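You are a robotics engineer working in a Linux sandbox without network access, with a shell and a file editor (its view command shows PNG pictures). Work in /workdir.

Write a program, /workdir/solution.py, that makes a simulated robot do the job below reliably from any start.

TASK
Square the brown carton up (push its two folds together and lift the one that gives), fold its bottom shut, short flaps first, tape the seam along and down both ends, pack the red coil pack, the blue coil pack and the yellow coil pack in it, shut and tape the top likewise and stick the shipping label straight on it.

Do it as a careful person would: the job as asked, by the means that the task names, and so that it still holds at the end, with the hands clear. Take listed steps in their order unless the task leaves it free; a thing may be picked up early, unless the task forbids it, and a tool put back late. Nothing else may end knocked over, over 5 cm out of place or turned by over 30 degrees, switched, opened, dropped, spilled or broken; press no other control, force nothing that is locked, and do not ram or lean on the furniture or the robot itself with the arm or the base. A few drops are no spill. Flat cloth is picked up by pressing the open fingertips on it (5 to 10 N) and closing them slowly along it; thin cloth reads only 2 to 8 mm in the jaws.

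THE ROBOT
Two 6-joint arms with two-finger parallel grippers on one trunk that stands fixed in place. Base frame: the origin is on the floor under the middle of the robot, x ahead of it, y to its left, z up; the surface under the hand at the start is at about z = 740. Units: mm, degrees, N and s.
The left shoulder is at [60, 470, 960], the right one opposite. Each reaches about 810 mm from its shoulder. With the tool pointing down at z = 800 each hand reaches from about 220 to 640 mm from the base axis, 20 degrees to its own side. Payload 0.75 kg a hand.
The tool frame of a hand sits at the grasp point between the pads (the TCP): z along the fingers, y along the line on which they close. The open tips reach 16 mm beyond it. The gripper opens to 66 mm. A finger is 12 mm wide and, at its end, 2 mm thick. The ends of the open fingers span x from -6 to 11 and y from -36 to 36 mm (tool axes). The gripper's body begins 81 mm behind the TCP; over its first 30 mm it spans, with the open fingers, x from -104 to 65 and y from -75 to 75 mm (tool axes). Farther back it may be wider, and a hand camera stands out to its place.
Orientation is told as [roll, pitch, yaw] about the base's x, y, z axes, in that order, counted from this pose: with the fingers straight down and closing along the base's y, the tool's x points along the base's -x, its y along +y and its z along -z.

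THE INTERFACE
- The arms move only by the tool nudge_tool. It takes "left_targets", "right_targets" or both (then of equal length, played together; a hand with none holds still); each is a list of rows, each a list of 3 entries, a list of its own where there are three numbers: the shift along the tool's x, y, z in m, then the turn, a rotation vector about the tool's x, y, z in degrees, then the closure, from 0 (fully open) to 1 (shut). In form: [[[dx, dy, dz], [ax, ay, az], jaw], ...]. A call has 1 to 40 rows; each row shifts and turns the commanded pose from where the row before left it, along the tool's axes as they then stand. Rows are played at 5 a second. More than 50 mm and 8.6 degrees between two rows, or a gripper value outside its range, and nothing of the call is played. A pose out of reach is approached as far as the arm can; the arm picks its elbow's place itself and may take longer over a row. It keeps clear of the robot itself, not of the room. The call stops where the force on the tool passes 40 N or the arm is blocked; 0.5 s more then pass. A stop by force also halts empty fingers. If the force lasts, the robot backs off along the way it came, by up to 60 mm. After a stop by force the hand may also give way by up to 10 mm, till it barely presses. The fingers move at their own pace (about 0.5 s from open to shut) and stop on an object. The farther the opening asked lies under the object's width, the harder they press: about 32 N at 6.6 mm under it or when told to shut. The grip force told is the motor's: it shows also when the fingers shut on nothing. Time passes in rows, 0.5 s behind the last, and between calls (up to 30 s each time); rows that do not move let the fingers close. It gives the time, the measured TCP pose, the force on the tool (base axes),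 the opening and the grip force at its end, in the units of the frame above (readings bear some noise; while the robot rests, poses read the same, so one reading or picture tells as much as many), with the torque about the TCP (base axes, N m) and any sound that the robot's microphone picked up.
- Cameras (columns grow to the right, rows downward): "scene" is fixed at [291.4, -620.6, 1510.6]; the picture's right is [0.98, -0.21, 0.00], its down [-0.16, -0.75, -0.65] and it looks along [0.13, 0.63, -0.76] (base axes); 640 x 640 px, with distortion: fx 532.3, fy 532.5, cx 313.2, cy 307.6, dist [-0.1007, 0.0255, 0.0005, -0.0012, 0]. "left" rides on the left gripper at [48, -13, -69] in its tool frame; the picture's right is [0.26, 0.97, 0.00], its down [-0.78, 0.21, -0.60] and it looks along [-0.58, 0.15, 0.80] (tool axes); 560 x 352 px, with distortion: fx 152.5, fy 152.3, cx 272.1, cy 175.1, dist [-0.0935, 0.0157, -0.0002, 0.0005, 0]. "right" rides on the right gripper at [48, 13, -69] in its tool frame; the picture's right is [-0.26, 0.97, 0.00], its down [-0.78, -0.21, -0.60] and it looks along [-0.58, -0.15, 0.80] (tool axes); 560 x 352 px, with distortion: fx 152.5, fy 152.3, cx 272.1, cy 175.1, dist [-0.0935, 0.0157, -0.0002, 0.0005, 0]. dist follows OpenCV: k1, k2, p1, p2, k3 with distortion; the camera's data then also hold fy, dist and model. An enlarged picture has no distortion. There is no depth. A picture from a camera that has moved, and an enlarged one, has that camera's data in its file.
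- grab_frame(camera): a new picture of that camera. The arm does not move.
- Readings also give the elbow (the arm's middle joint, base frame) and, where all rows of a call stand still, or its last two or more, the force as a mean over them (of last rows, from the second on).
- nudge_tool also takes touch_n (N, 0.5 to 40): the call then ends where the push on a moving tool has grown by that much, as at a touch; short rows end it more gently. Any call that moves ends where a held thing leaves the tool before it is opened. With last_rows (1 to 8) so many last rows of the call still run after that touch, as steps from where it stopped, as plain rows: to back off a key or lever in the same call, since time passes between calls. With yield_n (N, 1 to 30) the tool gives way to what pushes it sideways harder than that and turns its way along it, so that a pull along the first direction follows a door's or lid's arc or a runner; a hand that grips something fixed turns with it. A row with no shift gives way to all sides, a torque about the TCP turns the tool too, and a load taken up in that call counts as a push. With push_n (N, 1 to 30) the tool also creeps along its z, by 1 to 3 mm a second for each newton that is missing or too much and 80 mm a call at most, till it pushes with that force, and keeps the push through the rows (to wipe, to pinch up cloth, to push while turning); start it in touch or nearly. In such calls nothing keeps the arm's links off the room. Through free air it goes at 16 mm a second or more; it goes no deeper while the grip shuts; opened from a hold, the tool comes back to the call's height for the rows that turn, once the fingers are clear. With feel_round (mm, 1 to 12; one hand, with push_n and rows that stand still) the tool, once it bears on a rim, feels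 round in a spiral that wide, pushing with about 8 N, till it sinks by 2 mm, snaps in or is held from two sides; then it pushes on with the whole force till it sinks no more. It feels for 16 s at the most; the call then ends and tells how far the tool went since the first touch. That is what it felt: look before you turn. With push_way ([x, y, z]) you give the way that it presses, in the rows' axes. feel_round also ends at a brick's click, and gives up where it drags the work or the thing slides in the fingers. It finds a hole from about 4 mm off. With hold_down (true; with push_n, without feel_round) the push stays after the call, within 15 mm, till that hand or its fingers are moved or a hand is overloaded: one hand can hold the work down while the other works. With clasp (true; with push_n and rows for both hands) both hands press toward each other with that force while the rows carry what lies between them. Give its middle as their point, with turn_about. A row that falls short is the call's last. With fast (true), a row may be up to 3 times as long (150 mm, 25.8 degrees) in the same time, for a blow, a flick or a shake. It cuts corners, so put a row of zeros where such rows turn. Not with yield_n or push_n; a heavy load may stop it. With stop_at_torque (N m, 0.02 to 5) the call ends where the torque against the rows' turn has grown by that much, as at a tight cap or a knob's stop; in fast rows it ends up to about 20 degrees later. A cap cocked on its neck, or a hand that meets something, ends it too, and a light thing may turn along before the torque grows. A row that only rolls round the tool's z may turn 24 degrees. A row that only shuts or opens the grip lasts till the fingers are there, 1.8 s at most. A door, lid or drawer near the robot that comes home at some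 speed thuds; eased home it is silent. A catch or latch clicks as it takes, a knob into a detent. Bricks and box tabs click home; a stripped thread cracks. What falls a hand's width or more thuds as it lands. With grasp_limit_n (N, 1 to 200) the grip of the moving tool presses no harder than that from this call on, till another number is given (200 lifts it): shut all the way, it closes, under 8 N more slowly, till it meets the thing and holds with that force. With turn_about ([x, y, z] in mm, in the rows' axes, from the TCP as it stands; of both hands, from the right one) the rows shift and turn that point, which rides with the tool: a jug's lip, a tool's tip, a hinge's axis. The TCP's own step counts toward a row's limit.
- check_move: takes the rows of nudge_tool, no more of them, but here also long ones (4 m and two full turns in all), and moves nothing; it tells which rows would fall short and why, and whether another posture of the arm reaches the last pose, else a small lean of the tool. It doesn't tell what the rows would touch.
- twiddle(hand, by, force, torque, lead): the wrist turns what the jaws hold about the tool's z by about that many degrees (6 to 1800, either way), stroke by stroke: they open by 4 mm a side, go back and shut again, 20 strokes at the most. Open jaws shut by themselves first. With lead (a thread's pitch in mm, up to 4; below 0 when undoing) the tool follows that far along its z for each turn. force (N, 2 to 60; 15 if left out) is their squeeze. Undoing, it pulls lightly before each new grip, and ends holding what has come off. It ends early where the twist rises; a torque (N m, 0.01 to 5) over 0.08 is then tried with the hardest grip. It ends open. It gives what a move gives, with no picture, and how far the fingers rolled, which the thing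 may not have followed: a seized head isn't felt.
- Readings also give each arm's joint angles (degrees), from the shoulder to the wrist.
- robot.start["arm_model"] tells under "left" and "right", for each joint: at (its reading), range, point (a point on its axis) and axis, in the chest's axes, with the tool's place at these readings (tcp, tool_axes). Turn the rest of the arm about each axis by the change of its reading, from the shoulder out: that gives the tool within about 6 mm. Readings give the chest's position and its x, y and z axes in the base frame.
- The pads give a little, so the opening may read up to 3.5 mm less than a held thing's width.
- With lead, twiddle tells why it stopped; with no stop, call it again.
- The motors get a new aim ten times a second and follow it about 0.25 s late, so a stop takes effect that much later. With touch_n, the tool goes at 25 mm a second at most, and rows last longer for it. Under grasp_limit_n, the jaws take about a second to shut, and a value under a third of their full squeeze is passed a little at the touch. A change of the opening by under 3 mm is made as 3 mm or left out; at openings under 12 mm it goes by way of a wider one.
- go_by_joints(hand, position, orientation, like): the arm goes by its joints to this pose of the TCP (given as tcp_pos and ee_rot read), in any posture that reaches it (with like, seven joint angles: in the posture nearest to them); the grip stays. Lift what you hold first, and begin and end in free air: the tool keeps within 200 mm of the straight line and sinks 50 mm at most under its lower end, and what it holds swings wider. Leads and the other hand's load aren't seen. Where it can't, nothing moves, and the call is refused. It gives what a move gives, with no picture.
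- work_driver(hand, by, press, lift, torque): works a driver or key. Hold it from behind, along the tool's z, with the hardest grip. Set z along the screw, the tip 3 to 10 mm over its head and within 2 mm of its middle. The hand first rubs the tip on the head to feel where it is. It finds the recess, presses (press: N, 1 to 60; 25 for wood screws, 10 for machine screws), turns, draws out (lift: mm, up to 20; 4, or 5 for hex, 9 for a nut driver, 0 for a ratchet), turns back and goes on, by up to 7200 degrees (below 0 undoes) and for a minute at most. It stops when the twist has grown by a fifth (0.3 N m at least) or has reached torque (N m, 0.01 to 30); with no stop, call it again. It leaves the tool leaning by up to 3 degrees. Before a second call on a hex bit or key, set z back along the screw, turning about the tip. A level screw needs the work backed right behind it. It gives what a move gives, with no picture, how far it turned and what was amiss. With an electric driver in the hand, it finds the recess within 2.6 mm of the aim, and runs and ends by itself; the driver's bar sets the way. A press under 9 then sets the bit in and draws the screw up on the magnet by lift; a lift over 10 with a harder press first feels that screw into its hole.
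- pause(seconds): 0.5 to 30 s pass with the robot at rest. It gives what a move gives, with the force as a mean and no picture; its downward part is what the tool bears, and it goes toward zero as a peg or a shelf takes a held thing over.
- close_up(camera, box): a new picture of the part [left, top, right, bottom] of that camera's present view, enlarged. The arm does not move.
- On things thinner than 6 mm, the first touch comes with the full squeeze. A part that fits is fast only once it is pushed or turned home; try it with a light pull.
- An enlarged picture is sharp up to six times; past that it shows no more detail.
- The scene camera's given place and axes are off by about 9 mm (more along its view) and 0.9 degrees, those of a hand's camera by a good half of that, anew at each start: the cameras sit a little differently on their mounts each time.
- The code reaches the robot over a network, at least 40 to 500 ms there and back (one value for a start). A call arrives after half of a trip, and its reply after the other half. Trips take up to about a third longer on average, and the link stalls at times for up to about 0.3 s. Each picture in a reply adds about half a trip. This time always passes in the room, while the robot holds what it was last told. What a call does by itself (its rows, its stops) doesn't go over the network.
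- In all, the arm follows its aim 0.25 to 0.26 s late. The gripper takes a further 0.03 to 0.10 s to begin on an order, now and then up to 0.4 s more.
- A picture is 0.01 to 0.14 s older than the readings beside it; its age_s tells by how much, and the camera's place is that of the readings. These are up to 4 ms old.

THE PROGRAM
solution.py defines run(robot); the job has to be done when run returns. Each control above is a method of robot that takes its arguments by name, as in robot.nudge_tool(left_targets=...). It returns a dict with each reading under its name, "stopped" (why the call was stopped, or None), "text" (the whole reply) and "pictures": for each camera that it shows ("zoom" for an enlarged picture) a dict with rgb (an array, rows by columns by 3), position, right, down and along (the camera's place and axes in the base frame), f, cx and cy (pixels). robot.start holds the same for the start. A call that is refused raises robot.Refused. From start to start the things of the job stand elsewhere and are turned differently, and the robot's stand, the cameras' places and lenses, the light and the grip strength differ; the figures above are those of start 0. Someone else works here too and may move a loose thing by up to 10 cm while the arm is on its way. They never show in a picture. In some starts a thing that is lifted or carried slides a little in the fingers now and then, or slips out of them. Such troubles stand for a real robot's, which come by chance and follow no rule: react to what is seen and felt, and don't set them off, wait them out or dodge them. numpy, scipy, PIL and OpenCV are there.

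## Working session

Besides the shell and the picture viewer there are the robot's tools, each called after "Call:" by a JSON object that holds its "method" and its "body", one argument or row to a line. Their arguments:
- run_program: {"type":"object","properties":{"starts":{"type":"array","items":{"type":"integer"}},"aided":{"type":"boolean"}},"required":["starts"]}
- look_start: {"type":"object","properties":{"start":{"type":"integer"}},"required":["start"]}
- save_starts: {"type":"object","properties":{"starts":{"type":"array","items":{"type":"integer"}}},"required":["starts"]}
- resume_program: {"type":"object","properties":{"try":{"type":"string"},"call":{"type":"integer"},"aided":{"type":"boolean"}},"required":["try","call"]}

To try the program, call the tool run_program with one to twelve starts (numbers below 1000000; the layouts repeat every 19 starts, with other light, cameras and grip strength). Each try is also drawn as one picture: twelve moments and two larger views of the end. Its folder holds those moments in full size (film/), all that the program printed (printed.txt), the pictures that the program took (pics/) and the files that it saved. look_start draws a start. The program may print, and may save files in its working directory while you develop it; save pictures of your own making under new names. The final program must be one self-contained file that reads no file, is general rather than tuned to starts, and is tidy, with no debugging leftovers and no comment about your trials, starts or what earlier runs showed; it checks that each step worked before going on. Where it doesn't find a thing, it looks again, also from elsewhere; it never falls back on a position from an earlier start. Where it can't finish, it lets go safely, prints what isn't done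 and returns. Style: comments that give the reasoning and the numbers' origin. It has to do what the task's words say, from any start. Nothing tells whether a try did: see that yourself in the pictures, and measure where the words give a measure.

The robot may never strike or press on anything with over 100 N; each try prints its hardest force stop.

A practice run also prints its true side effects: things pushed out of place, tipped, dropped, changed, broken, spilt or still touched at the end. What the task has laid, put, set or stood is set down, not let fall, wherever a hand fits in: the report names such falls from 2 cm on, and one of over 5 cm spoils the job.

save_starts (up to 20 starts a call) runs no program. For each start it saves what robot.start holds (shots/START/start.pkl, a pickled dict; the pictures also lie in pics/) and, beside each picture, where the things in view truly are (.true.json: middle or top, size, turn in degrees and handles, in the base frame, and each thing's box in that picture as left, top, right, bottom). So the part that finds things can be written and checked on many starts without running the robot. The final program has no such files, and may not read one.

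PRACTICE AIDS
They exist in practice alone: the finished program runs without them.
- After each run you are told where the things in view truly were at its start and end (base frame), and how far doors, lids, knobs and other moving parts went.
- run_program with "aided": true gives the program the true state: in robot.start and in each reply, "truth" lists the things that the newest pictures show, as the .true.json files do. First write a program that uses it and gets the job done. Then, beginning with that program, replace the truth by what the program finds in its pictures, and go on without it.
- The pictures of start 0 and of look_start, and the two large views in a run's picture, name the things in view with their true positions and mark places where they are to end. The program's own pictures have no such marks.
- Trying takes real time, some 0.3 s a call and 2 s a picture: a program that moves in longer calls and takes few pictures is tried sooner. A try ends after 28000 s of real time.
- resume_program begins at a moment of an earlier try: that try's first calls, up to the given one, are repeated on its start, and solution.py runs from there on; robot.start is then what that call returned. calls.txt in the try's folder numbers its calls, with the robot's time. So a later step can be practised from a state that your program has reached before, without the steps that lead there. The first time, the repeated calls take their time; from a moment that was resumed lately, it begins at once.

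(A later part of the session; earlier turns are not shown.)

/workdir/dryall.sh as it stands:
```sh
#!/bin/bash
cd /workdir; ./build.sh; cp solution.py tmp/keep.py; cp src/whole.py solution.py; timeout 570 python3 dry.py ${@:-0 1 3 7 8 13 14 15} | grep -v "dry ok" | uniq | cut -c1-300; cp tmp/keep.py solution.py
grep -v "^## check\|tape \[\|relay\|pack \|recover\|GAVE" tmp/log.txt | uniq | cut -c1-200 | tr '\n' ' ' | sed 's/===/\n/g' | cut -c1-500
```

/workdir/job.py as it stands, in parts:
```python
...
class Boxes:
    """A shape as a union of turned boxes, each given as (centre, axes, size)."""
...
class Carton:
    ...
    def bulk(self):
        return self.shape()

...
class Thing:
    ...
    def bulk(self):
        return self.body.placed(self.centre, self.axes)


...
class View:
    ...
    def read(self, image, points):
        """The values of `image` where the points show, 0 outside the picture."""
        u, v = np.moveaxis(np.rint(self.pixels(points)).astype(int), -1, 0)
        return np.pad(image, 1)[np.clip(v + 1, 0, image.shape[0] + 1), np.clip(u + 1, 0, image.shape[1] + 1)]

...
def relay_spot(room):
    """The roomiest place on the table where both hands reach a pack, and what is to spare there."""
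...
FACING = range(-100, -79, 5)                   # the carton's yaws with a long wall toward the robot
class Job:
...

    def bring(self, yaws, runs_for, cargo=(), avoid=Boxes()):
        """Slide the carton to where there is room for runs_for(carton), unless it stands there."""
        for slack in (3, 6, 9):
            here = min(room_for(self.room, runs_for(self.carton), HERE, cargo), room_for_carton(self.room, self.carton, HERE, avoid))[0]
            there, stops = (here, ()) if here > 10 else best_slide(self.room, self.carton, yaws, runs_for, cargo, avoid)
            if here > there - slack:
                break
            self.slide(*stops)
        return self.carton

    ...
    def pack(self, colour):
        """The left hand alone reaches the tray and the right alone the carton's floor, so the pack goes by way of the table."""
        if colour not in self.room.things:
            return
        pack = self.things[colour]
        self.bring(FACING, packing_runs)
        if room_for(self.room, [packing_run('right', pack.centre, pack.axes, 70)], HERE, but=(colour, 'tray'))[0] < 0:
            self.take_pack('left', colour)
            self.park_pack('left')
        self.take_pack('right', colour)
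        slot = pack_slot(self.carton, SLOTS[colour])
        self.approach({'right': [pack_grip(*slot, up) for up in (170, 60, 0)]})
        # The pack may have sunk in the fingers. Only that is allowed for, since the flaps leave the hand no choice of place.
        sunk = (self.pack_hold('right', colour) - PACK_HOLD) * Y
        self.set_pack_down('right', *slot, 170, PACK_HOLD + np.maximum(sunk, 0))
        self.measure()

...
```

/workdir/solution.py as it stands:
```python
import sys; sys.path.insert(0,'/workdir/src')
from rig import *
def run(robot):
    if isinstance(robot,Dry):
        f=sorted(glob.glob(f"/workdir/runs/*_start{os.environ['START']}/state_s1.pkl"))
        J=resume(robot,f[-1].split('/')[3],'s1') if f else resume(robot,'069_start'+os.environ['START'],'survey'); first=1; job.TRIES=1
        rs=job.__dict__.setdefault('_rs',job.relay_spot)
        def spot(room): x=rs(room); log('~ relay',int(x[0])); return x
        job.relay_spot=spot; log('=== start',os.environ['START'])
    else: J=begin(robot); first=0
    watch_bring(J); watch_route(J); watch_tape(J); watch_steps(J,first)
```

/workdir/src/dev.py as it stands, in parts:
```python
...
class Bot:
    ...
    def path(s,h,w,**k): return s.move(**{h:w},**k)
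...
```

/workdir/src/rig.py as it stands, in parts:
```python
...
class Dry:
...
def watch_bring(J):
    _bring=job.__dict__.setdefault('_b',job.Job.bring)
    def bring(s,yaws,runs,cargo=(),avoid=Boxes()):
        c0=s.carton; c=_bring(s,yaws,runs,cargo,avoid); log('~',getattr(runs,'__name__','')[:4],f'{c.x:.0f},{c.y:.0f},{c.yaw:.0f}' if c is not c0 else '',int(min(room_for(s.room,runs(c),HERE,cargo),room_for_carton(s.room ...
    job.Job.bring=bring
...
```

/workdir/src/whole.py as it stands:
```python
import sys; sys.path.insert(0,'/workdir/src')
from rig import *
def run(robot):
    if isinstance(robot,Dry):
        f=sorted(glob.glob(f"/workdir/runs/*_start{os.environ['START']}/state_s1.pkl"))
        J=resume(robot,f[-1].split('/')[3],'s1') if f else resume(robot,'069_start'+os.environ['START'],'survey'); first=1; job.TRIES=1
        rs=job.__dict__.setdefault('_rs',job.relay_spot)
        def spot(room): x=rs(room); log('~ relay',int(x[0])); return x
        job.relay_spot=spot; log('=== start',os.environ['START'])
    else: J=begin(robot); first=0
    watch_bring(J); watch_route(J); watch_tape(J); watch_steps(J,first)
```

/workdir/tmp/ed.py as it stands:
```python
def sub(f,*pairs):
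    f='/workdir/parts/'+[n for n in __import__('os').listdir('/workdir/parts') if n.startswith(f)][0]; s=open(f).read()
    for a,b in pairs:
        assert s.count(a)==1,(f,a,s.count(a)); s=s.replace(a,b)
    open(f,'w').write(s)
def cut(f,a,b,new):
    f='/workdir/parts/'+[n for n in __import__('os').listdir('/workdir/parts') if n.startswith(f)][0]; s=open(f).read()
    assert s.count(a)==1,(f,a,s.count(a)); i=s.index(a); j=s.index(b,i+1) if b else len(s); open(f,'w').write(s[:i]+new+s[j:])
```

```bash
cd /workdir && python3 - <<'E'
import sys; sys.path.insert(0,'tmp')
from ed import *
sub('80',("def bring(self, yaws, runs_for, cargo=(), avoid=Boxes()):","def bring(self, yaws, runs_for, cargo=(), avoid=Boxes(), enough=10):"),
("if here > 10 else best_slide","if here > enough else best_slide"),
("self.bring(FACING, packing_runs)","self.bring(FACING, packing_runs, avoid=relay_spot(self.room)[1].bulk(), enough=0)"))
s=open('src/rig.py').read()
s=s.replace("def bring(s,yaws,runs,cargo=(),avoid=Boxes()):","def bring(s,yaws,runs,cargo=(),avoid=Boxes(),**k):").replace("_bring(s,yaws,runs,cargo,avoid)","_bring(s,yaws,runs,cargo,avoid,**k)")
open('src/rig.py','w').write(s)
E
time ./dryall.sh 1021 1009 1023 2>&1 | cut -c1-250;  grep -n "pack " tmp/log.txt | grep '~' | tr '\n' ' ' | sed 's/[0-9]*:~ pack//g' | cut -c1-600; grep "relay" tmp/log.txt | tr '\n' ' ' | sed 's/~ relay//g'; cp src/whole.py solution.py
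```

```text
 start 1021 ~ tapi 398,-196,-40 4 ~ <lam 404,-193,-80 16 ~ fold 410,-161,-90 11 ~ fold  11 ~ tapi 425,-194,-40 14 ~ labe  15 
 start 1009 ~ tapi 390,-200,-40 7 ~ <lam 376,-197,-80 18 ~ fold 440,-110,-90 15 ~ fold  15 ~ tapi 391,-146,-35 5 ~ labe  18 
 start 1023 ~ tapi 360,-190,-35 11 ~ <lam 353,-110,-85 22 ~ fold  18 ~ tapi 367,-95,-30 -4 ~ labe 410,-30,-90 18 
  9   9   9   12   12   12   19   19   19 
 -11  -11  15  15  15  15  15  15  15  -5  22  22  22  22  22  22  22  22  17  17  17  17  17  17  17  17  17 real	1m58.199s
user	1m57.062s
sys	0m0.737s
```

Call:
{"method": "run_program", "body": {
  "starts": [2014,2015,2016,2017,2018,2019,2020,2021,2023,2028,2029,2030],
  "aided": true
}}

```text
start 2014: the program ran to its end; ended at 1933 s after 945 calls; force stops 6, the hardest at 41 N; side effects: none; picture: runs/110_start2014/film.png
truly, at the start (base frame, mm): brown carton middle [365.0, -100.0, 742.0], turned -88.0 degrees; red coil pack middle [360.0, 329.0, 766.0], turned -102.0 degrees; brown carton inside top [320.0, -102.0, 819.0], turned -88.0 degrees; blue coil pack middle [339.0, 244.0, 766.0], turned -105.0 degrees; yellow coil pack middle [318.0, 158.0, 766.0], turned -102.0 degrees; shipping label middle [567.0, -227.0, 815.0], turned -78.0 degrees; grey pack tray middle [339.0, 244.0, 747.0], turned -104.0 degrees; brown carton left bottom flap middle [279.0, -68.0, 749.0], turned to 0.0 degrees (shut 90.0, open 0.0); brown carton front bottom flap middle [276.0, -103.0, 742.0], turned to 0.0 degrees (shut 90.0, open 0.0); brown carton left wall middle [363.0, -65.0, 749.0], turned to 2.0 degrees (shut 90.0, open 0.0); brown carton left top flap middle [448.0, -61.0, 749.0], turned to 0.0 degrees (shut 90.0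, open 0.0); brown carton back bottom flap middle [282.0, -253.0, 751.0], turned to 0.0 degrees (shut 90.0, open 0.0); brown carton front top flap middle [454.0, -96.0, 742.0], turned to 0.0 degrees (shut 90.0, open 0.0); brown carton back wall middle [370.0, -249.0, 751.0], turned to 178.0 degrees (shut 90.0, open 0.0); brown carton right bottom flap middle [287.0, -288.0, 744.0], turned to -0.0 degrees (shut 90.0, open 0.0); blue work shirt middle [576.0, 338.0, 784.0], its own corners (two of the hem, then the upper outer ends) [[483.0, 330.0, 743.0], [586.0, 355.0, 742.0], [495.0, 214.0, 752.0], [508.0, 397.0, 741.0]], the middle of its top edge [684.0, 306.0, 745.0], 12% lying open
truly, at the end (base frame, mm): brown carton middle [421.0, -23.0, 792.0], turned -51.0 degrees; shipping label middle [590.0, -253.0, 815.0], turned -122.0 degrees; brown carton right top flap middle [409.0, -129.0, 839.0], turned to 90.0 degrees (shut 90.0, open 0.0); brown carton right wall middle [433.0, -159.0, 792.0], turned to 89.7 degrees (shut 90.0, open 0.0); brown carton back top flap middle [332.0, -97.0, 843.0], turned to 90.3 degrees (shut 90.0, open 0.0); blue work shirt middle [576.0, 338.0, 784.0], its own corners (two of the hem, then the upper outer ends) [[483.0, 330.0, 743.0], [586.0, 355.0, 742.0], [495.0, 214.0, 752.0], [508.0, 397.0, 741.0]], the middle of its top edge [684.0, 306.0, 745.0], 12% lying open; grey pack tray middle [339.0, 244.0, 747.0], turned -104.0 degrees; brown carton back wall middle [303.0, -121.0, 792.0], turned to 90.3 degrees (shut 90.0, open 0.0); brown carton front top flap middle [392.0, -48.0, 843.0], turned to 90.3 degrees (shut 90.0, open 0.0); red tape gun middle [366.0, -512.0, 769.0], turned -102.0 degrees; label feeder middle [595.0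, -219.0, 777.0], turned -80.0 degrees; brown carton left top flap middle [315.0, -15.0, 839.0], turned to 90.0 degrees (shut 90.0, open 0.0); grey work shirt middle [588.0, -571.0, 786.0], its own corners (two of the hem, then the upper outer ends) [[683.0, -613.0, 742.0], [654.0, -595.0, 741.0], [685.0, -532.0, 770.0], [683.0, -544.0, 744.0]], the middle of its top edge [530.0, -549.0, 820.0], 12% lying open; brown carton left wall middle [291.0, 14.0, 792.0], turned to 89.7 degrees (shut 90.0, open 0.0)
truly, parts that move: brown carton left bottom flap turns from 90 (shut) to 0 (open) degrees: 0 at the start, 0 to 126.9 on the way, 89.7 at the end; brown carton front bottom flap turns from 90 (shut) to 0 (open) degrees: 0 at the start, -1.3 to 90.3 on the way, 90 at the end; brown carton left wall turns from 90 (shut) to 0 (open) degrees: 2 at the start, 2 to 135 on the way, 89.7 at the end; brown carton left top flap turns from 90 (shut) to 0 (open) degrees: 0 at the start, -0.9 to 126.8 on the way, 90 at the end; brown carton back bottom flap turns from 90 (shut) to 0 (open) degrees: 0 at the start, -0.4 to 90.3 on the way, 90 at the end; brown carton front top flap turns from 90 (shut) to 0 (open) degrees: 0 at the start, -0.4 to 90.3 on the way, 90.3 at the end; brown carton back wall turns from 90 (shut) to 0 (open) degrees: 178 at the start, 45 to 178 on the way, 90.3 at the end; brown carton right bottom flap turns from 90 (shut) to 0 (open) degrees: -0 at the start, -0 to 125.8 on the way, 89.7 at the end
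pack the yellow pack: the yellow pack is not in the fingers as it should be
tape the top: stopped in row 3 (right hand): the force on the tool passed its limit at 40 N (the readings are from after the stop); the commanded pose is now the measured one
stick the label on: stopped in row 3 (right hand): the force on the tool passed its limit at 40 N (the readings are from after the stop); the commanded pose is now the measured one
stick the label on: stopped in row 3 (right hand): the force on the tool passed its limit at 40 N (the readings are from after the stop); the commanded pose is now the measured one
stick the label on: stopped in row 3 (right hand): the force on the tool passed its limit at 41 N (the readings are from after the stop); the commanded pose is now the measured one
stick the label on: stopped in row 4 (right hand): the force on the tool passed its limit at 40 N (the readings are from after the stop); the commanded pose is now the measured one
stick the label on: stopped in row 3 (right hand): the force on the tool passed its limit at 40 N (the readings are from after the stop); the commanded pose is now the measured one

start 2015: the program ran to its end; ended at 1581 s after 760 calls; force stops 0; side effects: yellow coil pack was let fall 2 cm into its place; picture: runs/110_start2015/film.png
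truly, at the start (base frame, mm): brown carton middle [397.0, -78.0, 742.0], turned -102.0 degrees; red coil pack middle [388.0, 315.0, 766.0], turned -95.0 degrees; brown carton inside top [354.0, -69.0, 818.0], turned -102.0 degrees; blue coil pack middle [378.0, 228.0, 766.0], turned -98.0 degrees; yellow coil pack middle [367.0, 141.0, 766.0], turned -95.0 degrees; shipping label middle [640.0, -225.0, 815.0], turned -85.0 degrees; grey pack tray middle [378.0, 228.0, 747.0], turned -97.0 degrees; brown carton front bottom flap middle [311.0, -59.0, 742.0], turned to 0.0 degrees (shut 90.0, open 0.0); brown carton left bottom flap middle [322.0, -26.0, 748.0], turned to 0.0 degrees (shut 90.0, open 0.0); brown carton left wall middle [405.0, -44.0, 748.0], turned to 2.0 degrees (shut 90.0, open 0.0); brown carton back bottom flap middle [279.0, -206.0, 751.0], turned to 0.0 degrees (shut 90.0, open 0.0); brown carton back wall middle [365.0, -225.0, 751.0], turned to 178.0 degrees (shut 90.0, open 0.0); brown carton right bottom flap middle [275.0, -241.0, 744.0], turned to -0.0 degrees (shut 90.0, open 0.0); brown carton left top flap middle [488.0, -62.0, 748.0], turned to 0.0 degrees (shut 90.0, open 0.0); brown carton front top flap middle [484.0, -97.0, 742.0], turned to 0.0 degrees (shut 90.0, open 0.0); brown carton right wall middle [358.0, -259.0, 744.0], turned to 2.0 degrees (shut 90.0, open 0.0)
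truly, at the end (base frame, mm): brown carton middle [460.0, -55.0, 792.0], turned -81.0 degrees; shipping label middle [348.0, -75.0, 845.0], turned 8.0 degrees; brown carton right top flap middle [396.0, -140.0, 839.0], turned to 89.8 degrees (shut 90.0, open 0.0); brown carton right wall middle [403.0, -178.0, 792.0], turned to 89.7 degrees (shut 90.0, open 0.0); grey pack tray middle [378.0, 228.0, 747.0], turned -97.0 degrees; brown carton back top flap middle [346.0, -74.0, 843.0], turned to 90.1 degrees (shut 90.0, open 0.0); brown carton front top flap middle [423.0, -61.0, 843.0], turned to 90.1 degrees (shut 90.0, open 0.0); red tape gun middle [388.0, -513.0, 769.0], turned -98.0 degrees; blue work shirt middle [625.0, 338.0, 784.0], its own corners (two of the hem, then the upper outer ends) [[533.0, 330.0, 743.0], [636.0, 356.0, 742.0], [545.0, 214.0, 752.0], [558.0, 397.0, 741.0]], the middle of its top edge [734.0, 307.0, 745.0], 12% lying open; brown carton back wall middle [309.0, -80.0, 792.0], turned to 90.3 degrees (shut 90.0, open 0.0); brown carton left top flap middle [373.0, 5.0, 839.0], turned to 89.8 degrees (shut 90.0, open 0.0); brown carton left wall middle [366.0, 43.0, 792.0], turned to 89.7 degrees (shut 90.0, open 0.0); label feeder middle [666.0, -223.0, 777.0], turned -85.0 degrees; grey work shirt middle [638.0, -571.0, 786.0], its own corners (two of the hem, then the upper outer ends) [[733.0, -612.0, 742.0], [704.0, -595.0, 741.0], [735.0, -531.0, 770.0], [733.0, -544.0, 744.0]], the middle of its top edge [580.0, -549.0, 820.0], 12% lying open
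truly, parts that move: brown carton front bottom flap turns from 90 (shut) to 0 (open) degrees: 0 at the start, -1.2 to 90.4 on the way, 90 at the end; brown carton left bottom flap turns from 90 (shut) to 0 (open) degrees: 0 at the start, 0 to 126.3 on the way, 89.7 at the end; brown carton left wall turns from 90 (shut) to 0 (open) degrees: 2 at the start, 2 to 135 on the way, 89.7 at the end; brown carton back bottom flap turns from 90 (shut) to 0 (open) degrees: 0 at the start, -0.5 to 90.3 on the way, 90 at the end; brown carton back wall turns from 90 (shut) to 0 (open) degrees: 178 at the start, 45 to 178 on the way, 90.3 at the end; brown carton right bottom flap turns from 90 (shut) to 0 (open) degrees: -0 at the start, -0 to 126.3 on the way, 89.7 at the end; brown carton left top flap turns from 90 (shut) to 0 (open) degrees: 0 at the start, 0 to 126.2 on the way, 89.8 at the end; brown carton front top flap turns from 90 (shut) to 0 (open) degrees: 0 at the start, -0.6 to 90.3 on the way, 90.1 at the end
tape the bottom: stopped in row 6 (right hand): the held thing left the tool; the commanded pose is now the measured one

start 2016: the program ran to its end; ended at 1898 s after 792 calls; force stops 0; side effects: none; picture: runs/110_start2016/film.png
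truly, at the start (base frame, mm): brown carton middle [417.0, -138.0, 742.0], turned -84.0 degrees; red coil pack middle [436.0, 259.0, 766.0], turned -105.0 degrees; brown carton inside top [373.0, -142.0, 818.0], turned -84.0 degrees; blue coil pack middle [412.0, 174.0, 766.0], turned -107.0 degrees; yellow coil pack middle [387.0, 90.0, 766.0], turned -104.0 degrees; shipping label middle [619.0, -282.0, 815.0], turned -62.0 degrees; brown carton front bottom flap middle [329.0, -147.0, 742.0], turned to 0.0 degrees (shut 90.0, open 0.0); brown carton left bottom flap middle [329.0, -112.0, 748.0], turned to 0.0 degrees (shut 90.0, open 0.0); brown carton left wall middle [414.0, -103.0, 748.0], turned to 2.0 degrees (shut 90.0, open 0.0); brown carton back bottom flap middle [344.0, -296.0, 751.0], turned to 0.0 degrees (shut 90.0, open 0.0); brown carton back wall middle [433.0, -287.0, 751.0], turned to 178.0 degrees (shut 90.0, open 0.0); brown carton left top flap middle [498.0, -94.0, 748.0], turned to 0.0 degrees (shut 90.0, open 0.0); brown carton front top flap middle [506.0, -129.0, 742.0], turned to 0.0 degrees (shut 90.0, open 0.0); brown carton right bottom flap middle [352.0, -331.0, 744.0], turned to -0.0 degrees (shut 90.0, open 0.0); brown carton right wall middle [436.0, -322.0, 744.0], turned to 2.0 degrees (shut 90.0, open 0.0); brown carton back top flap middle [521.0, -278.0, 751.0], turned to 0.0 degrees (shut 90.0, open 0.0)
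truly, at the end (base frame, mm): brown carton middle [437.0, -91.0, 792.0], turned -34.0 degrees; shipping label middle [371.0, -185.0, 845.0], turned 57.0 degrees; brown carton back top flap middle [373.0, -187.0, 843.0], turned to 90.2 degrees (shut 90.0, open 0.0); brown carton right top flap middle [455.0, -196.0, 839.0], turned to 89.9 degrees (shut 90.0, open 0.0); brown carton back wall middle [352.0, -219.0, 792.0], turned to 90.4 degrees (shut 90.0, open 0.0); brown carton front top flap middle [416.0, -123.0, 843.0], turned to 90.2 degrees (shut 90.0, open 0.0); brown carton right wall middle [487.0, -218.0, 792.0], turned to 89.6 degrees (shut 90.0, open 0.0); brown carton left top flap middle [333.0, -114.0, 839.0], turned to 89.9 degrees (shut 90.0, open 0.0); grey pack tray middle [412.0, 174.0, 747.0], turned -106.0 degrees; blue work shirt middle [625.0, 288.0, 784.0], its own corners (two of the hem, then the upper outer ends) [[533.0, 280.0, 743.0], [636.0, 306.0, 742.0], [545.0, 164.0, 752.0], [558.0, 347.0, 741.0]], the middle of its top edge [734.0, 257.0, 745.0], 12% lying open; brown carton left wall middle [302.0, -93.0, 792.0], turned to 89.6 degrees (shut 90.0, open 0.0); label feeder middle [642.0, -269.0, 777.0], turned -62.0 degrees; red tape gun middle [395.0, -579.0, 769.0], turned -96.0 degrees
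truly, parts that move: brown carton front bottom flap turns from 90 (shut) to 0 (open) degrees: 0 at the start, -1.2 to 90.3 on the way, 90 at the end; brown carton left bottom flap turns from 90 (shut) to 0 (open) degrees: 0 at the start, 0 to 126.8 on the way, 89.7 at the end; brown carton left wall turns from 90 (shut) to 0 (open) degrees: 2 at the start, 2 to 135 on the way, 89.6 at the end; brown carton back bottom flap turns from 90 (shut) to 0 (open) degrees: 0 at the start, 0 to 90.3 on the way, 89.9 at the end; brown carton back wall turns from 90 (shut) to 0 (open) degrees: 178 at the start, 45 to 178 on the way, 90.4 at the end; brown carton left top flap turns from 90 (shut) to 0 (open) degrees: 0 at the start, -0.3 to 126.7 on the way, 89.9 at the end; brown carton front top flap turns from 90 (shut) to 0 (open) degrees: 0 at the start, -0.7 to 90.3 on the way, 90.2 at the end; brown carton right bottom flap turns from 90 (shut) to 0 (open) degrees: -0 at the start, -0 to 126.6 on the way, 89.7 at the end
fold the bottom's short flaps: a short flap is not creased

start 2017: the program ran to its end; ended at 1260 s after 529 calls; force stops 6, the hardest at 42 N; side effects: order pack blue is still touched; order carton back top is still touched; picture: runs/110_start2017/film.png
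truly, at the start (base frame, mm): red coil pack middle [395.0, 283.0, 766.0], turned -102.0 degrees; brown carton inside top [404.0, -73.0, 818.0], turned -113.0 degrees; blue coil pack middle [375.0, 197.0, 766.0], turned -104.0 degrees; yellow coil pack middle [354.0, 112.0, 766.0], turned -101.0 degrees; shipping label middle [590.0, -368.0, 815.0], turned -100.0 degrees; brown carton back wall middle [387.0, -229.0, 751.0], turned to 178.0 degrees (shut 90.0, open 0.0); brown carton back bottom flap middle [305.0, -194.0, 751.0], turned to 0.0 degrees (shut 90.0, open 0.0); brown carton right wall middle [374.0, -261.0, 744.0], turned to 2.0 degrees (shut 90.0, open 0.0); brown carton right bottom flap middle [295.0, -228.0, 744.0], turned to -0.0 degrees (shut 90.0, open 0.0); grey pack tray middle [375.0, 197.0, 747.0], turned -103.0 degrees; brown carton back top flap middle [469.0, -263.0, 751.0], turned to 0.0 degrees (shut 90.0, open 0.0); brown carton right top flap middle [452.0, -294.0, 744.0], turned to -0.0 degrees (shut 90.0, open 0.0); brown carton front bottom flap middle [363.0, -56.0, 742.0], turned to 0.0 degrees (shut 90.0, open 0.0); brown carton left bottom flap middle [381.0, -25.0, 748.0], turned to 0.0 degrees (shut 90.0, open 0.0); brown carton left wall middle [459.0, -58.0, 748.0], turned to 2.0 degrees (shut 90.0, open 0.0); brown carton front top flap middle [527.0, -125.0, 742.0], turned to 0.0 degrees (shut 90.0, open 0.0)
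truly, at the end (base frame, mm): brown carton middle [463.0, -163.0, 792.0], turned -90.0 degrees; red coil pack middle [390.0, -164.0, 765.0], turned -89.0 degrees; brown carton inside top [386.0, -163.0, 748.0], turned -90.0 degrees; blue coil pack middle [329.0, -2.0, 817.0], turned -100.0 degrees; yellow coil pack middle [354.0, 112.0, 766.0], turned -101.0 degrees; shipping label middle [590.0, -368.0, 815.0], turned -100.0 degrees; brown carton left top flap middle [386.0, -51.0, 877.0], turned to 0.5 degrees (shut 90.0, open 0.0); brown carton left wall middle [386.0, -51.0, 792.0], turned to 89.8 degrees (shut 90.0, open 0.0); brown carton left bottom flap middle [386.0, -89.0, 745.0], turned to 89.7 degrees (shut 90.0, open 0.0); brown carton back top flap middle [315.0, -163.0, 881.0], turned to 8.4 degrees (shut 90.0, open 0.0); brown carton back wall middle [309.0, -163.0, 792.0], turned to 90.2 degrees (shut 90.0, open 0.0); brown carton back bottom flap middle [347.0, -163.0, 742.0], turned to 90.0 degrees (shut 90.0, open 0.0); brown carton front top flap middle [463.0, -163.0, 881.0], turned to 0.4 degrees (shut 90.0, open 0.0); brown carton front bottom flap middle [425.0, -163.0, 742.0], turned to 90.0 degrees (shut 90.0, open 0.0); grey pack tray middle [375.0, 197.0, 747.0], turned -103.0 degrees; brown carton right bottom flap middle [386.0, -237.0, 745.0], turned to 89.7 degrees (shut 90.0, open 0.0)
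truly, parts that move: brown carton back wall turns from 90 (shut) to 0 (open) degrees: 178 at the start, 45 to 178 on the way, 90.2 at the end; brown carton back bottom flap turns from 90 (shut) to 0 (open) degrees: 0 at the start, -0.1 to 90.3 on the way, 90 at the end; brown carton right wall turns from 90 (shut) to 0 (open) degrees: 2 at the start, 2 to 135 on the way, 89.8 at the end; brown carton right bottom flap turns from 90 (shut) to 0 (open) degrees: -0 at the start, -0 to 126.1 on the way, 89.7 at the end; brown carton back top flap turns from 90 (shut) to 0 (open) degrees: 0 at the start, -0.6 to 12.1 on the way, 8.4 at the end; brown carton right top flap turns from 90 (shut) to 0 (open) degrees: -0 at the start, -0 to -0 on the way, -0 at the end; brown carton front bottom flap turns from 90 (shut) to 0 (open) degrees: 0 at the start, -1.3 to 90.3 on the way, 90 at the end; brown carton left bottom flap turns from 90 (shut) to 0 (open) degrees: 0 at the start, 0 to 126.5 on the way, 89.7 at the end
pack the blue pack: stopped in row 7 (left hand): the force on the tool passed its limit at 41 N (the readings are from after the stop); the commanded pose is now the measured one
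pack the blue pack: stopped in row 6 (left hand): the force on the tool passed its limit at 42 N (the readings are from after the stop); the commanded pose is now the measured one
pack the blue pack: stopped in row 7 (left hand): the force on the tool passed its limit at 41 N (the readings are from after the stop); the commanded pose is now the measured one
pack the blue pack: stopped in row 7 (left hand): the force on the tool passed its limit at 41 N (the readings are from after the stop); the commanded pose is now the measured one
pack the blue pack: stopped in row 6 (left hand): the force on the tool passed its limit at 41 N (the readings are from after the stop); the commanded pose is now the measured one

start 2018: the program ran to its end; ended at 1821 s after 877 calls; force stops 0; side effects: none; picture: runs/110_start2018/film.png
truly, at the start (base frame, mm): brown carton middle [319.0, -75.0, 742.0], turned -90.0 degrees; red coil pack middle [311.0, 320.0, 766.0], turned -86.0 degrees; brown carton inside top [274.0, -75.0, 818.0], turned -90.0 degrees; blue coil pack middle [314.0, 232.0, 766.0], turned -89.0 degrees; yellow coil pack middle [317.0, 144.0, 766.0], turned -86.0 degrees; shipping label middle [533.0, -285.0, 815.0], turned -90.0 degrees; brown carton left wall middle [319.0, -40.0, 748.0], turned to 2.0 degrees (shut 90.0, open 0.0); brown carton left bottom flap middle [234.0, -40.0, 748.0], turned to 0.0 degrees (shut 90.0, open 0.0); grey pack tray middle [314.0, 232.0, 747.0], turned -88.0 degrees; brown carton front bottom flap middle [230.0, -75.0, 742.0], turned to 0.0 degrees (shut 90.0, open 0.0); brown carton left top flap middle [404.0, -40.0, 748.0], turned to 0.0 degrees (shut 90.0, open 0.0); brown carton back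 wall middle [319.0, -225.0, 751.0], turned to 178.0 degrees (shut 90.0, open 0.0); brown carton back bottom flap middle [230.0, -225.0, 751.0], turned to 0.0 degrees (shut 90.0, open 0.0); brown carton front top flap middle [408.0, -75.0, 742.0], turned to 0.0 degrees (shut 90.0, open 0.0); brown carton back top flap middle [408.0, -225.0, 751.0], turned to 0.0 degrees (shut 90.0, open 0.0); blue work shirt middle [525.0, 338.0, 784.0], its own corners (two of the hem, then the upper outer ends) [[433.0, 330.0, 743.0], [536.0, 356.0, 742.0], [445.0, 214.0, 752.0], [458.0, 397.0, 741.0]], the middle of its top edge [634.0, 307.0, 745.0], 12% lying open
truly, at the end (base frame, mm): brown carton middle [433.0, -35.0, 792.0], turned -49.0 degrees; shipping label middle [347.0, -109.0, 845.0], turned 41.0 degrees; brown carton right top flap middle [423.0, -141.0, 839.0], turned to 89.9 degrees (shut 90.0, open 0.0); blue work shirt middle [525.0, 338.0, 784.0], its own corners (two of the hem, then the upper outer ends) [[433.0, 330.0, 743.0], [536.0, 356.0, 742.0], [445.0, 214.0, 752.0], [458.0, 397.0, 741.0]], the middle of its top edge [634.0, 307.0, 745.0], 12% lying open; brown carton back top flap middle [346.0, -110.0, 843.0], turned to 90.1 degrees (shut 90.0, open 0.0); brown carton right wall middle [448.0, -170.0, 792.0], turned to 89.8 degrees (shut 90.0, open 0.0); label feeder middle [559.0, -285.0, 777.0], turned -90.0 degrees; brown carton back wall middle [317.0, -135.0, 792.0], turned to 90.2 degrees (shut 90.0, open 0.0); grey pack tray middle [314.0, 232.0, 747.0], turned -88.0 degrees; brown carton front top flap middle [404.0, -59.0, 843.0], turned to 90.2 degrees (shut 90.0, open 0.0); red tape gun middle [298.0, -507.0, 769.0], turned -88.0 degrees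; brown carton left top flap middle [327.0, -29.0, 839.0], turned to 89.9 degrees (shut 90.0, open 0.0); grey work shirt middle [538.0, -571.0, 786.0], its own corners (two of the hem, then the upper outer ends) [[633.0, -613.0, 742.0], [604.0, -595.0, 741.0], [635.0, -531.0, 770.0], [633.0, -544.0, 744.0]], the middle of its top edge [480.0, -549.0, 820.0], 12% lying open; brown carton left wall middle [301.0, 0.0, 792.0], turned to 89.8 degrees (shut 90.0, open 0.0)
truly, parts that move: brown carton left wall turns from 90 (shut) to 0 (open) degrees: 2 at the start, 2 to 135 on the way, 89.8 at the end; brown carton left bottom flap turns from 90 (shut) to 0 (open) degrees: 0 at the start, 0 to 126.6 on the way, 89.7 at the end; brown carton front bottom flap turns from 90 (shut) to 0 (open) degrees: 0 at the start, -1.3 to 90.3 on the way, 90 at the end; brown carton left top flap turns from 90 (shut) to 0 (open) degrees: 0 at the start, -0.3 to 126.7 on the way, 89.9 at the end; brown carton back wall turns from 90 (shut) to 0 (open) degrees: 178 at the start, 45 to 178 on the way, 90.2 at the end; brown carton back bottom flap turns from 90 (shut) to 0 (open) degrees: 0 at the start, -1.2 to 90.3 on the way, 89.9 at the end; brown carton front top flap turns from 90 (shut) to 0 (open) degrees: 0 at the start, -0.5 to 90.3 on the way, 90.2 at the end; brown carton back top flap turns from 90 (shut) to 0 (open) degrees: 0 at the start, -1.4 to 90.3 on the way, 90.1 at the end

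start 2019: the program ran to its end; ended at 1702 s after 854 calls; force stops 0; side effects: none; picture: runs/110_start2019/film.png
truly, at the start (base frame, mm): brown carton middle [412.0, -145.0, 742.0], turned -83.0 degrees; red coil pack middle [423.0, 302.0, 766.0], turned -88.0 degrees; brown carton inside top [368.0, -151.0, 819.0], turned -83.0 degrees; blue coil pack middle [425.0, 214.0, 766.0], turned -90.0 degrees; yellow coil pack middle [426.0, 126.0, 766.0], turned -87.0 degrees; shipping label middle [618.0, -308.0, 815.0], turned -84.0 degrees; brown carton left bottom flap middle [324.0, -121.0, 749.0], turned to 0.0 degrees (shut 90.0, open 0.0); brown carton front bottom flap middle [324.0, -156.0, 742.0], turned to 0.0 degrees (shut 90.0, open 0.0); brown carton left wall middle [408.0, -110.0, 749.0], turned to 2.0 degrees (shut 90.0, open 0.0); brown carton back bottom flap middle [344.0, -305.0, 751.0], turned to 0.2 degrees (shut 90.0, open 0.0); brown carton left top flap middle [492.0, -99.0, 749.0], turned to 0.0 degrees (shut 90.0, open 0.0); brown carton back wall middle [432.0, -293.0, 751.0], turned to 178.0 degrees (shut 90.0, open 0.0); brown carton front top flap middle [501.0, -133.0, 742.0], turned to 0.0 degrees (shut 90.0, open 0.0); grey pack tray middle [425.0, 214.0, 747.0], turned -89.0 degrees; brown carton right bottom flap middle [352.0, -339.0, 744.0], turned to -0.0 degrees (shut 90.0, open 0.0); brown carton right wall middle [436.0, -328.0, 744.0], turned to 2.0 degrees (shut 90.0, open 0.0)
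truly, at the end (base frame, mm): brown carton middle [449.0, -77.0, 792.0], turned -39.0 degrees; shipping label middle [378.0, -163.0, 845.0], turned 51.0 degrees; brown carton right top flap middle [457.0, -183.0, 839.0], turned to 89.9 degrees (shut 90.0, open 0.0); brown carton back top flap middle [376.0, -167.0, 843.0], turned to 90.2 degrees (shut 90.0, open 0.0); brown carton back wall middle [352.0, -196.0, 792.0], turned to 90.3 degrees (shut 90.0, open 0.0); brown carton right wall middle [487.0, -207.0, 792.0], turned to 89.7 degrees (shut 90.0, open 0.0); brown carton front top flap middle [424.0, -106.0, 843.0], turned to 90.2 degrees (shut 90.0, open 0.0); brown carton left top flap middle [343.0, -90.0, 839.0], turned to 89.9 degrees (shut 90.0, open 0.0); grey pack tray middle [425.0, 214.0, 747.0], turned -89.0 degrees; blue work shirt middle [626.0, 288.0, 784.0], its own corners (two of the hem, then the upper outer ends) [[533.0, 280.0, 743.0], [636.0, 305.0, 742.0], [545.0, 164.0, 752.0], [558.0, 347.0, 741.0]], the middle of its top edge [734.0, 256.0, 745.0], 12% lying open; label feeder middle [645.0, -305.0, 777.0], turned -85.0 degrees; brown carton left wall middle [313.0, -66.0, 792.0], turned to 89.7 degrees (shut 90.0, open 0.0); red tape gun middle [351.0, -568.0, 769.0], turned -88.0 degrees
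truly, parts that move: brown carton left bottom flap turns from 90 (shut) to 0 (open) degrees: 0 at the start, 0 to 126.6 on the way, 89.7 at the end; brown carton front bottom flap turns from 90 (shut) to 0 (open) degrees: 0 at the start, -1.3 to 90.3 on the way, 90 at the end; brown carton left wall turns from 90 (shut) to 0 (open) degrees: 2 at the start, 2 to 135 on the way, 89.7 at the end; brown carton back bottom flap turns from 90 (shut) to 0 (open) degrees: 0.2 at the start, 0.2 to 90.3 on the way, 90 at the end; brown carton left top flap turns from 90 (shut) to 0 (open) degrees: 0 at the start, -0.3 to 126.8 on the way, 89.9 at the end; brown carton back wall turns from 90 (shut) to 0 (open) degrees: 178 at the start, 45 to 178 on the way, 90.3 at the end; brown carton front top flap turns from 90 (shut) to 0 (open) degrees: 0 at the start, -0.6 to 90.3 on the way, 90.2 at the end; brown carton right bottom flap turns from 90 (shut) to 0 (open) degrees: -0 at the start, -0 to 125.8 on the way, 89.7 at the end
tape the top: the fingers missed their place on the gun's handle
tape the top: the right arm cannot follow its path
put the gun back: the fingers missed their place on the gun's handle

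start 2020: the program ran to its end; ended at 1204 s after 602 calls; force stops 0; side effects: none; picture: runs/110_start2020/film.png
truly, at the start (base frame, mm): brown carton middle [421.0, -83.0, 742.0], turned -80.0 degrees; red coil pack middle [442.0, 303.0, 766.0], turned -91.0 degrees; brown carton inside top [377.0, -91.0, 818.0], turned -80.0 degrees; blue coil pack middle [438.0, 215.0, 766.0], turned -93.0 degrees; yellow coil pack middle [435.0, 127.0, 766.0], turned -90.0 degrees; shipping label middle [673.0, -363.0, 815.0], turned -72.0 degrees; brown carton back bottom flap middle [361.0, -246.0, 751.0], turned to 0.0 degrees (shut 90.0, open 0.0); grey pack tray middle [438.0, 215.0, 747.0], turned -92.0 degrees; brown carton back wall middle [448.0, -230.0, 751.0], turned to 178.0 degrees (shut 90.0, open 0.0); brown carton front bottom flap middle [334.0, -99.0, 742.0], turned to 0.0 degrees (shut 90.0, open 0.0); brown carton left bottom flap middle [331.0, -64.0, 748.0], turned to 0.0 degrees (shut 90.0, open 0.0); brown carton left wall middle [415.0, -48.0, 748.0], turned to 2.0 degrees (shut 90.0, open 0.0); brown carton back top flap middle [536.0, -214.0, 751.0], turned to 0.0 degrees (shut 90.0, open 0.0); brown carton left top flap middle [498.0, -33.0, 748.0], turned to 0.0 degrees (shut 90.0, open 0.0); brown carton front top flap middle [508.0, -66.0, 742.0], turned to 0.0 degrees (shut 90.0, open 0.0); blue work shirt middle [675.0, 238.0, 784.0], its own corners (two of the hem, then the upper outer ends) [[583.0, 230.0, 743.0], [686.0, 256.0, 742.0], [595.0, 114.0, 752.0], [608.0, 297.0, 741.0]], the middle of its top edge [784.0, 207.0, 745.0], 12% lying open
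truly, at the end (base frame, mm): brown carton middle [518.0, -179.0, 792.0], turned -80.0 degrees; red coil pack middle [449.0, -189.0, 766.0], turned -81.0 degrees; brown carton inside top [443.0, -192.0, 748.0], turned -80.0 degrees; blue coil pack middle [462.0, -261.0, 769.0], turned -82.0 degrees; yellow coil pack middle [367.0, 24.0, 762.0], turned -93.0 degrees; shipping label middle [673.0, -363.0, 815.0], turned -72.0 degrees; brown carton right top flap middle [462.0, -302.0, 877.0], turned to -0.1 degrees (shut 90.0, open 0.0); brown carton back top flap middle [368.0, -205.0, 881.0], turned to 1.2 degrees (shut 90.0, open 0.0); brown carton front top flap middle [518.0, -179.0, 881.0], turned to 0.5 degrees (shut 90.0, open 0.0); brown carton right wall middle [461.0, -302.0, 792.0], turned to 89.8 degrees (shut 90.0, open 0.0); brown carton back wall middle [367.0, -205.0, 792.0], turned to 90.2 degrees (shut 90.0, open 0.0); brown carton left top flap middle [423.0, -83.0, 877.0], turned to 1.3 degrees (shut 90.0, open 0.0); brown carton right bottom flap middle [455.0, -265.0, 745.0], turned to 89.7 degrees (shut 90.0, open 0.0); grey pack tray middle [438.0, 215.0, 747.0], turned -92.0 degrees; brown carton back bottom flap middle [404.0, -199.0, 742.0], turned to 90.0 degrees (shut 90.0, open 0.0); brown carton front bottom flap middle [481.0, -185.0, 742.0], turned to 90.0 degrees (shut 90.0, open 0.0)
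truly, parts that move: brown carton back bottom flap turns from 90 (shut) to 0 (open) degrees: 0 at the start, 0 to 90.3 on the way, 90 at the end; brown carton back wall turns from 90 (shut) to 0 (open) degrees: 178 at the start, 45 to 178 on the way, 90.2 at the end; brown carton front bottom flap turns from 90 (shut) to 0 (open) degrees: 0 at the start, -1.3 to 90.3 on the way, 90 at the end; brown carton left bottom flap turns from 90 (shut) to 0 (open) degrees: 0 at the start, 0 to 126.7 on the way, 89.7 at the end; brown carton left wall turns from 90 (shut) to 0 (open) degrees: 2 at the start, 2 to 135 on the way, 89.8 at the end; brown carton back top flap turns from 90 (shut) to 0 (open) degrees: 0 at the start, -0.7 to 1.2 on the way, 1.2 at the end; brown carton left top flap turns from 90 (shut) to 0 (open) degrees: 0 at the start, 0 to 4.6 on the way, 1.3 at the end; brown carton front top flap turns from 90 (shut) to 0 (open) degrees: 0 at the start, -0.3 to 2.6 on the way, 0.5 at the end
pack the yellow pack: the yellow pack is not in the fingers as it should be
pack the yellow pack: the yellow pack is not in the fingers as it should be
pack the yellow pack: the yellow pack is not in the fingers as it should be
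pack the yellow pack: the yellow pack is not in the fingers as it should be
pack the yellow pack: the yellow pack is not in the fingers as it should be

start 2021: the program ran to its end; ended at 1703 s after 851 calls; force stops 0; side effects: none; picture: runs/110_start2021/film.png
truly, at the start (base frame, mm): brown carton middle [419.0, -125.0, 742.0], turned -90.0 degrees; red coil pack middle [399.0, 278.0, 766.0], turned -88.0 degrees; brown carton inside top [374.0, -125.0, 818.0], turned -90.0 degrees; blue coil pack middle [399.0, 190.0, 766.0], turned -91.0 degrees; yellow coil pack middle [399.0, 102.0, 766.0], turned -88.0 degrees; shipping label middle [633.0, -335.0, 815.0], turned -90.0 degrees; grey pack tray middle [399.0, 190.0, 747.0], turned -90.0 degrees; brown carton left bottom flap middle [334.0, -90.0, 748.0], turned to 0.0 degrees (shut 90.0, open 0.0); brown carton front bottom flap middle [330.0, -125.0, 742.0], turned to 0.0 degrees (shut 90.0, open 0.0); brown carton left wall middle [419.0, -90.0, 748.0], turned to 2.0 degrees (shut 90.0, open 0.0); brown carton back bottom flap middle [330.0, -275.0, 751.0], turned to 0.0 degrees (shut 90.0, open 0.0); brown carton back wall middle [419.0, -275.0, 751.0], turned to 178.0 degrees (shut 90.0, open 0.0); brown carton left top flap middle [504.0, -90.0, 748.0], turned to 0.0 degrees (shut 90.0, open 0.0); brown carton right bottom flap middle [334.0, -310.0, 744.0], turned to -0.0 degrees (shut 90.0, open 0.0); brown carton front top flap middle [508.0, -125.0, 742.0], turned to 0.0 degrees (shut 90.0, open 0.0); brown carton right wall middle [419.0, -310.0, 744.0], turned to 2.0 degrees (shut 90.0, open 0.0)
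truly, at the end (base frame, mm): brown carton middle [469.0, -142.0, 792.0], turned -80.0 degrees; shipping label middle [359.0, -161.0, 845.0], turned 8.0 degrees; brown carton right top flap middle [405.0, -228.0, 839.0], turned to 89.8 degrees (shut 90.0, open 0.0); brown carton right wall middle [412.0, -266.0, 792.0], turned to 89.7 degrees (shut 90.0, open 0.0); brown carton back top flap middle [355.0, -162.0, 843.0], turned to 90.1 degrees (shut 90.0, open 0.0); brown carton front top flap middle [431.0, -149.0, 843.0], turned to 90.1 degrees (shut 90.0, open 0.0); brown carton back wall middle [317.0, -169.0, 792.0], turned to 90.3 degrees (shut 90.0, open 0.0); brown carton left top flap middle [381.0, -83.0, 839.0], turned to 89.8 degrees (shut 90.0, open 0.0); grey pack tray middle [399.0, 190.0, 747.0], turned -90.0 degrees; blue work shirt middle [625.0, 288.0, 784.0], its own corners (two of the hem, then the upper outer ends) [[533.0, 280.0, 743.0], [636.0, 306.0, 742.0], [545.0, 164.0, 752.0], [558.0, 347.0, 741.0]], the middle of its top edge [734.0, 257.0, 745.0], 12% lying open; red tape gun middle [399.0, -556.0, 769.0], turned -89.0 degrees; label feeder middle [662.0, -333.0, 777.0], turned -93.0 degrees; brown carton left wall middle [374.0, -45.0, 792.0], turned to 89.7 degrees (shut 90.0, open 0.0)
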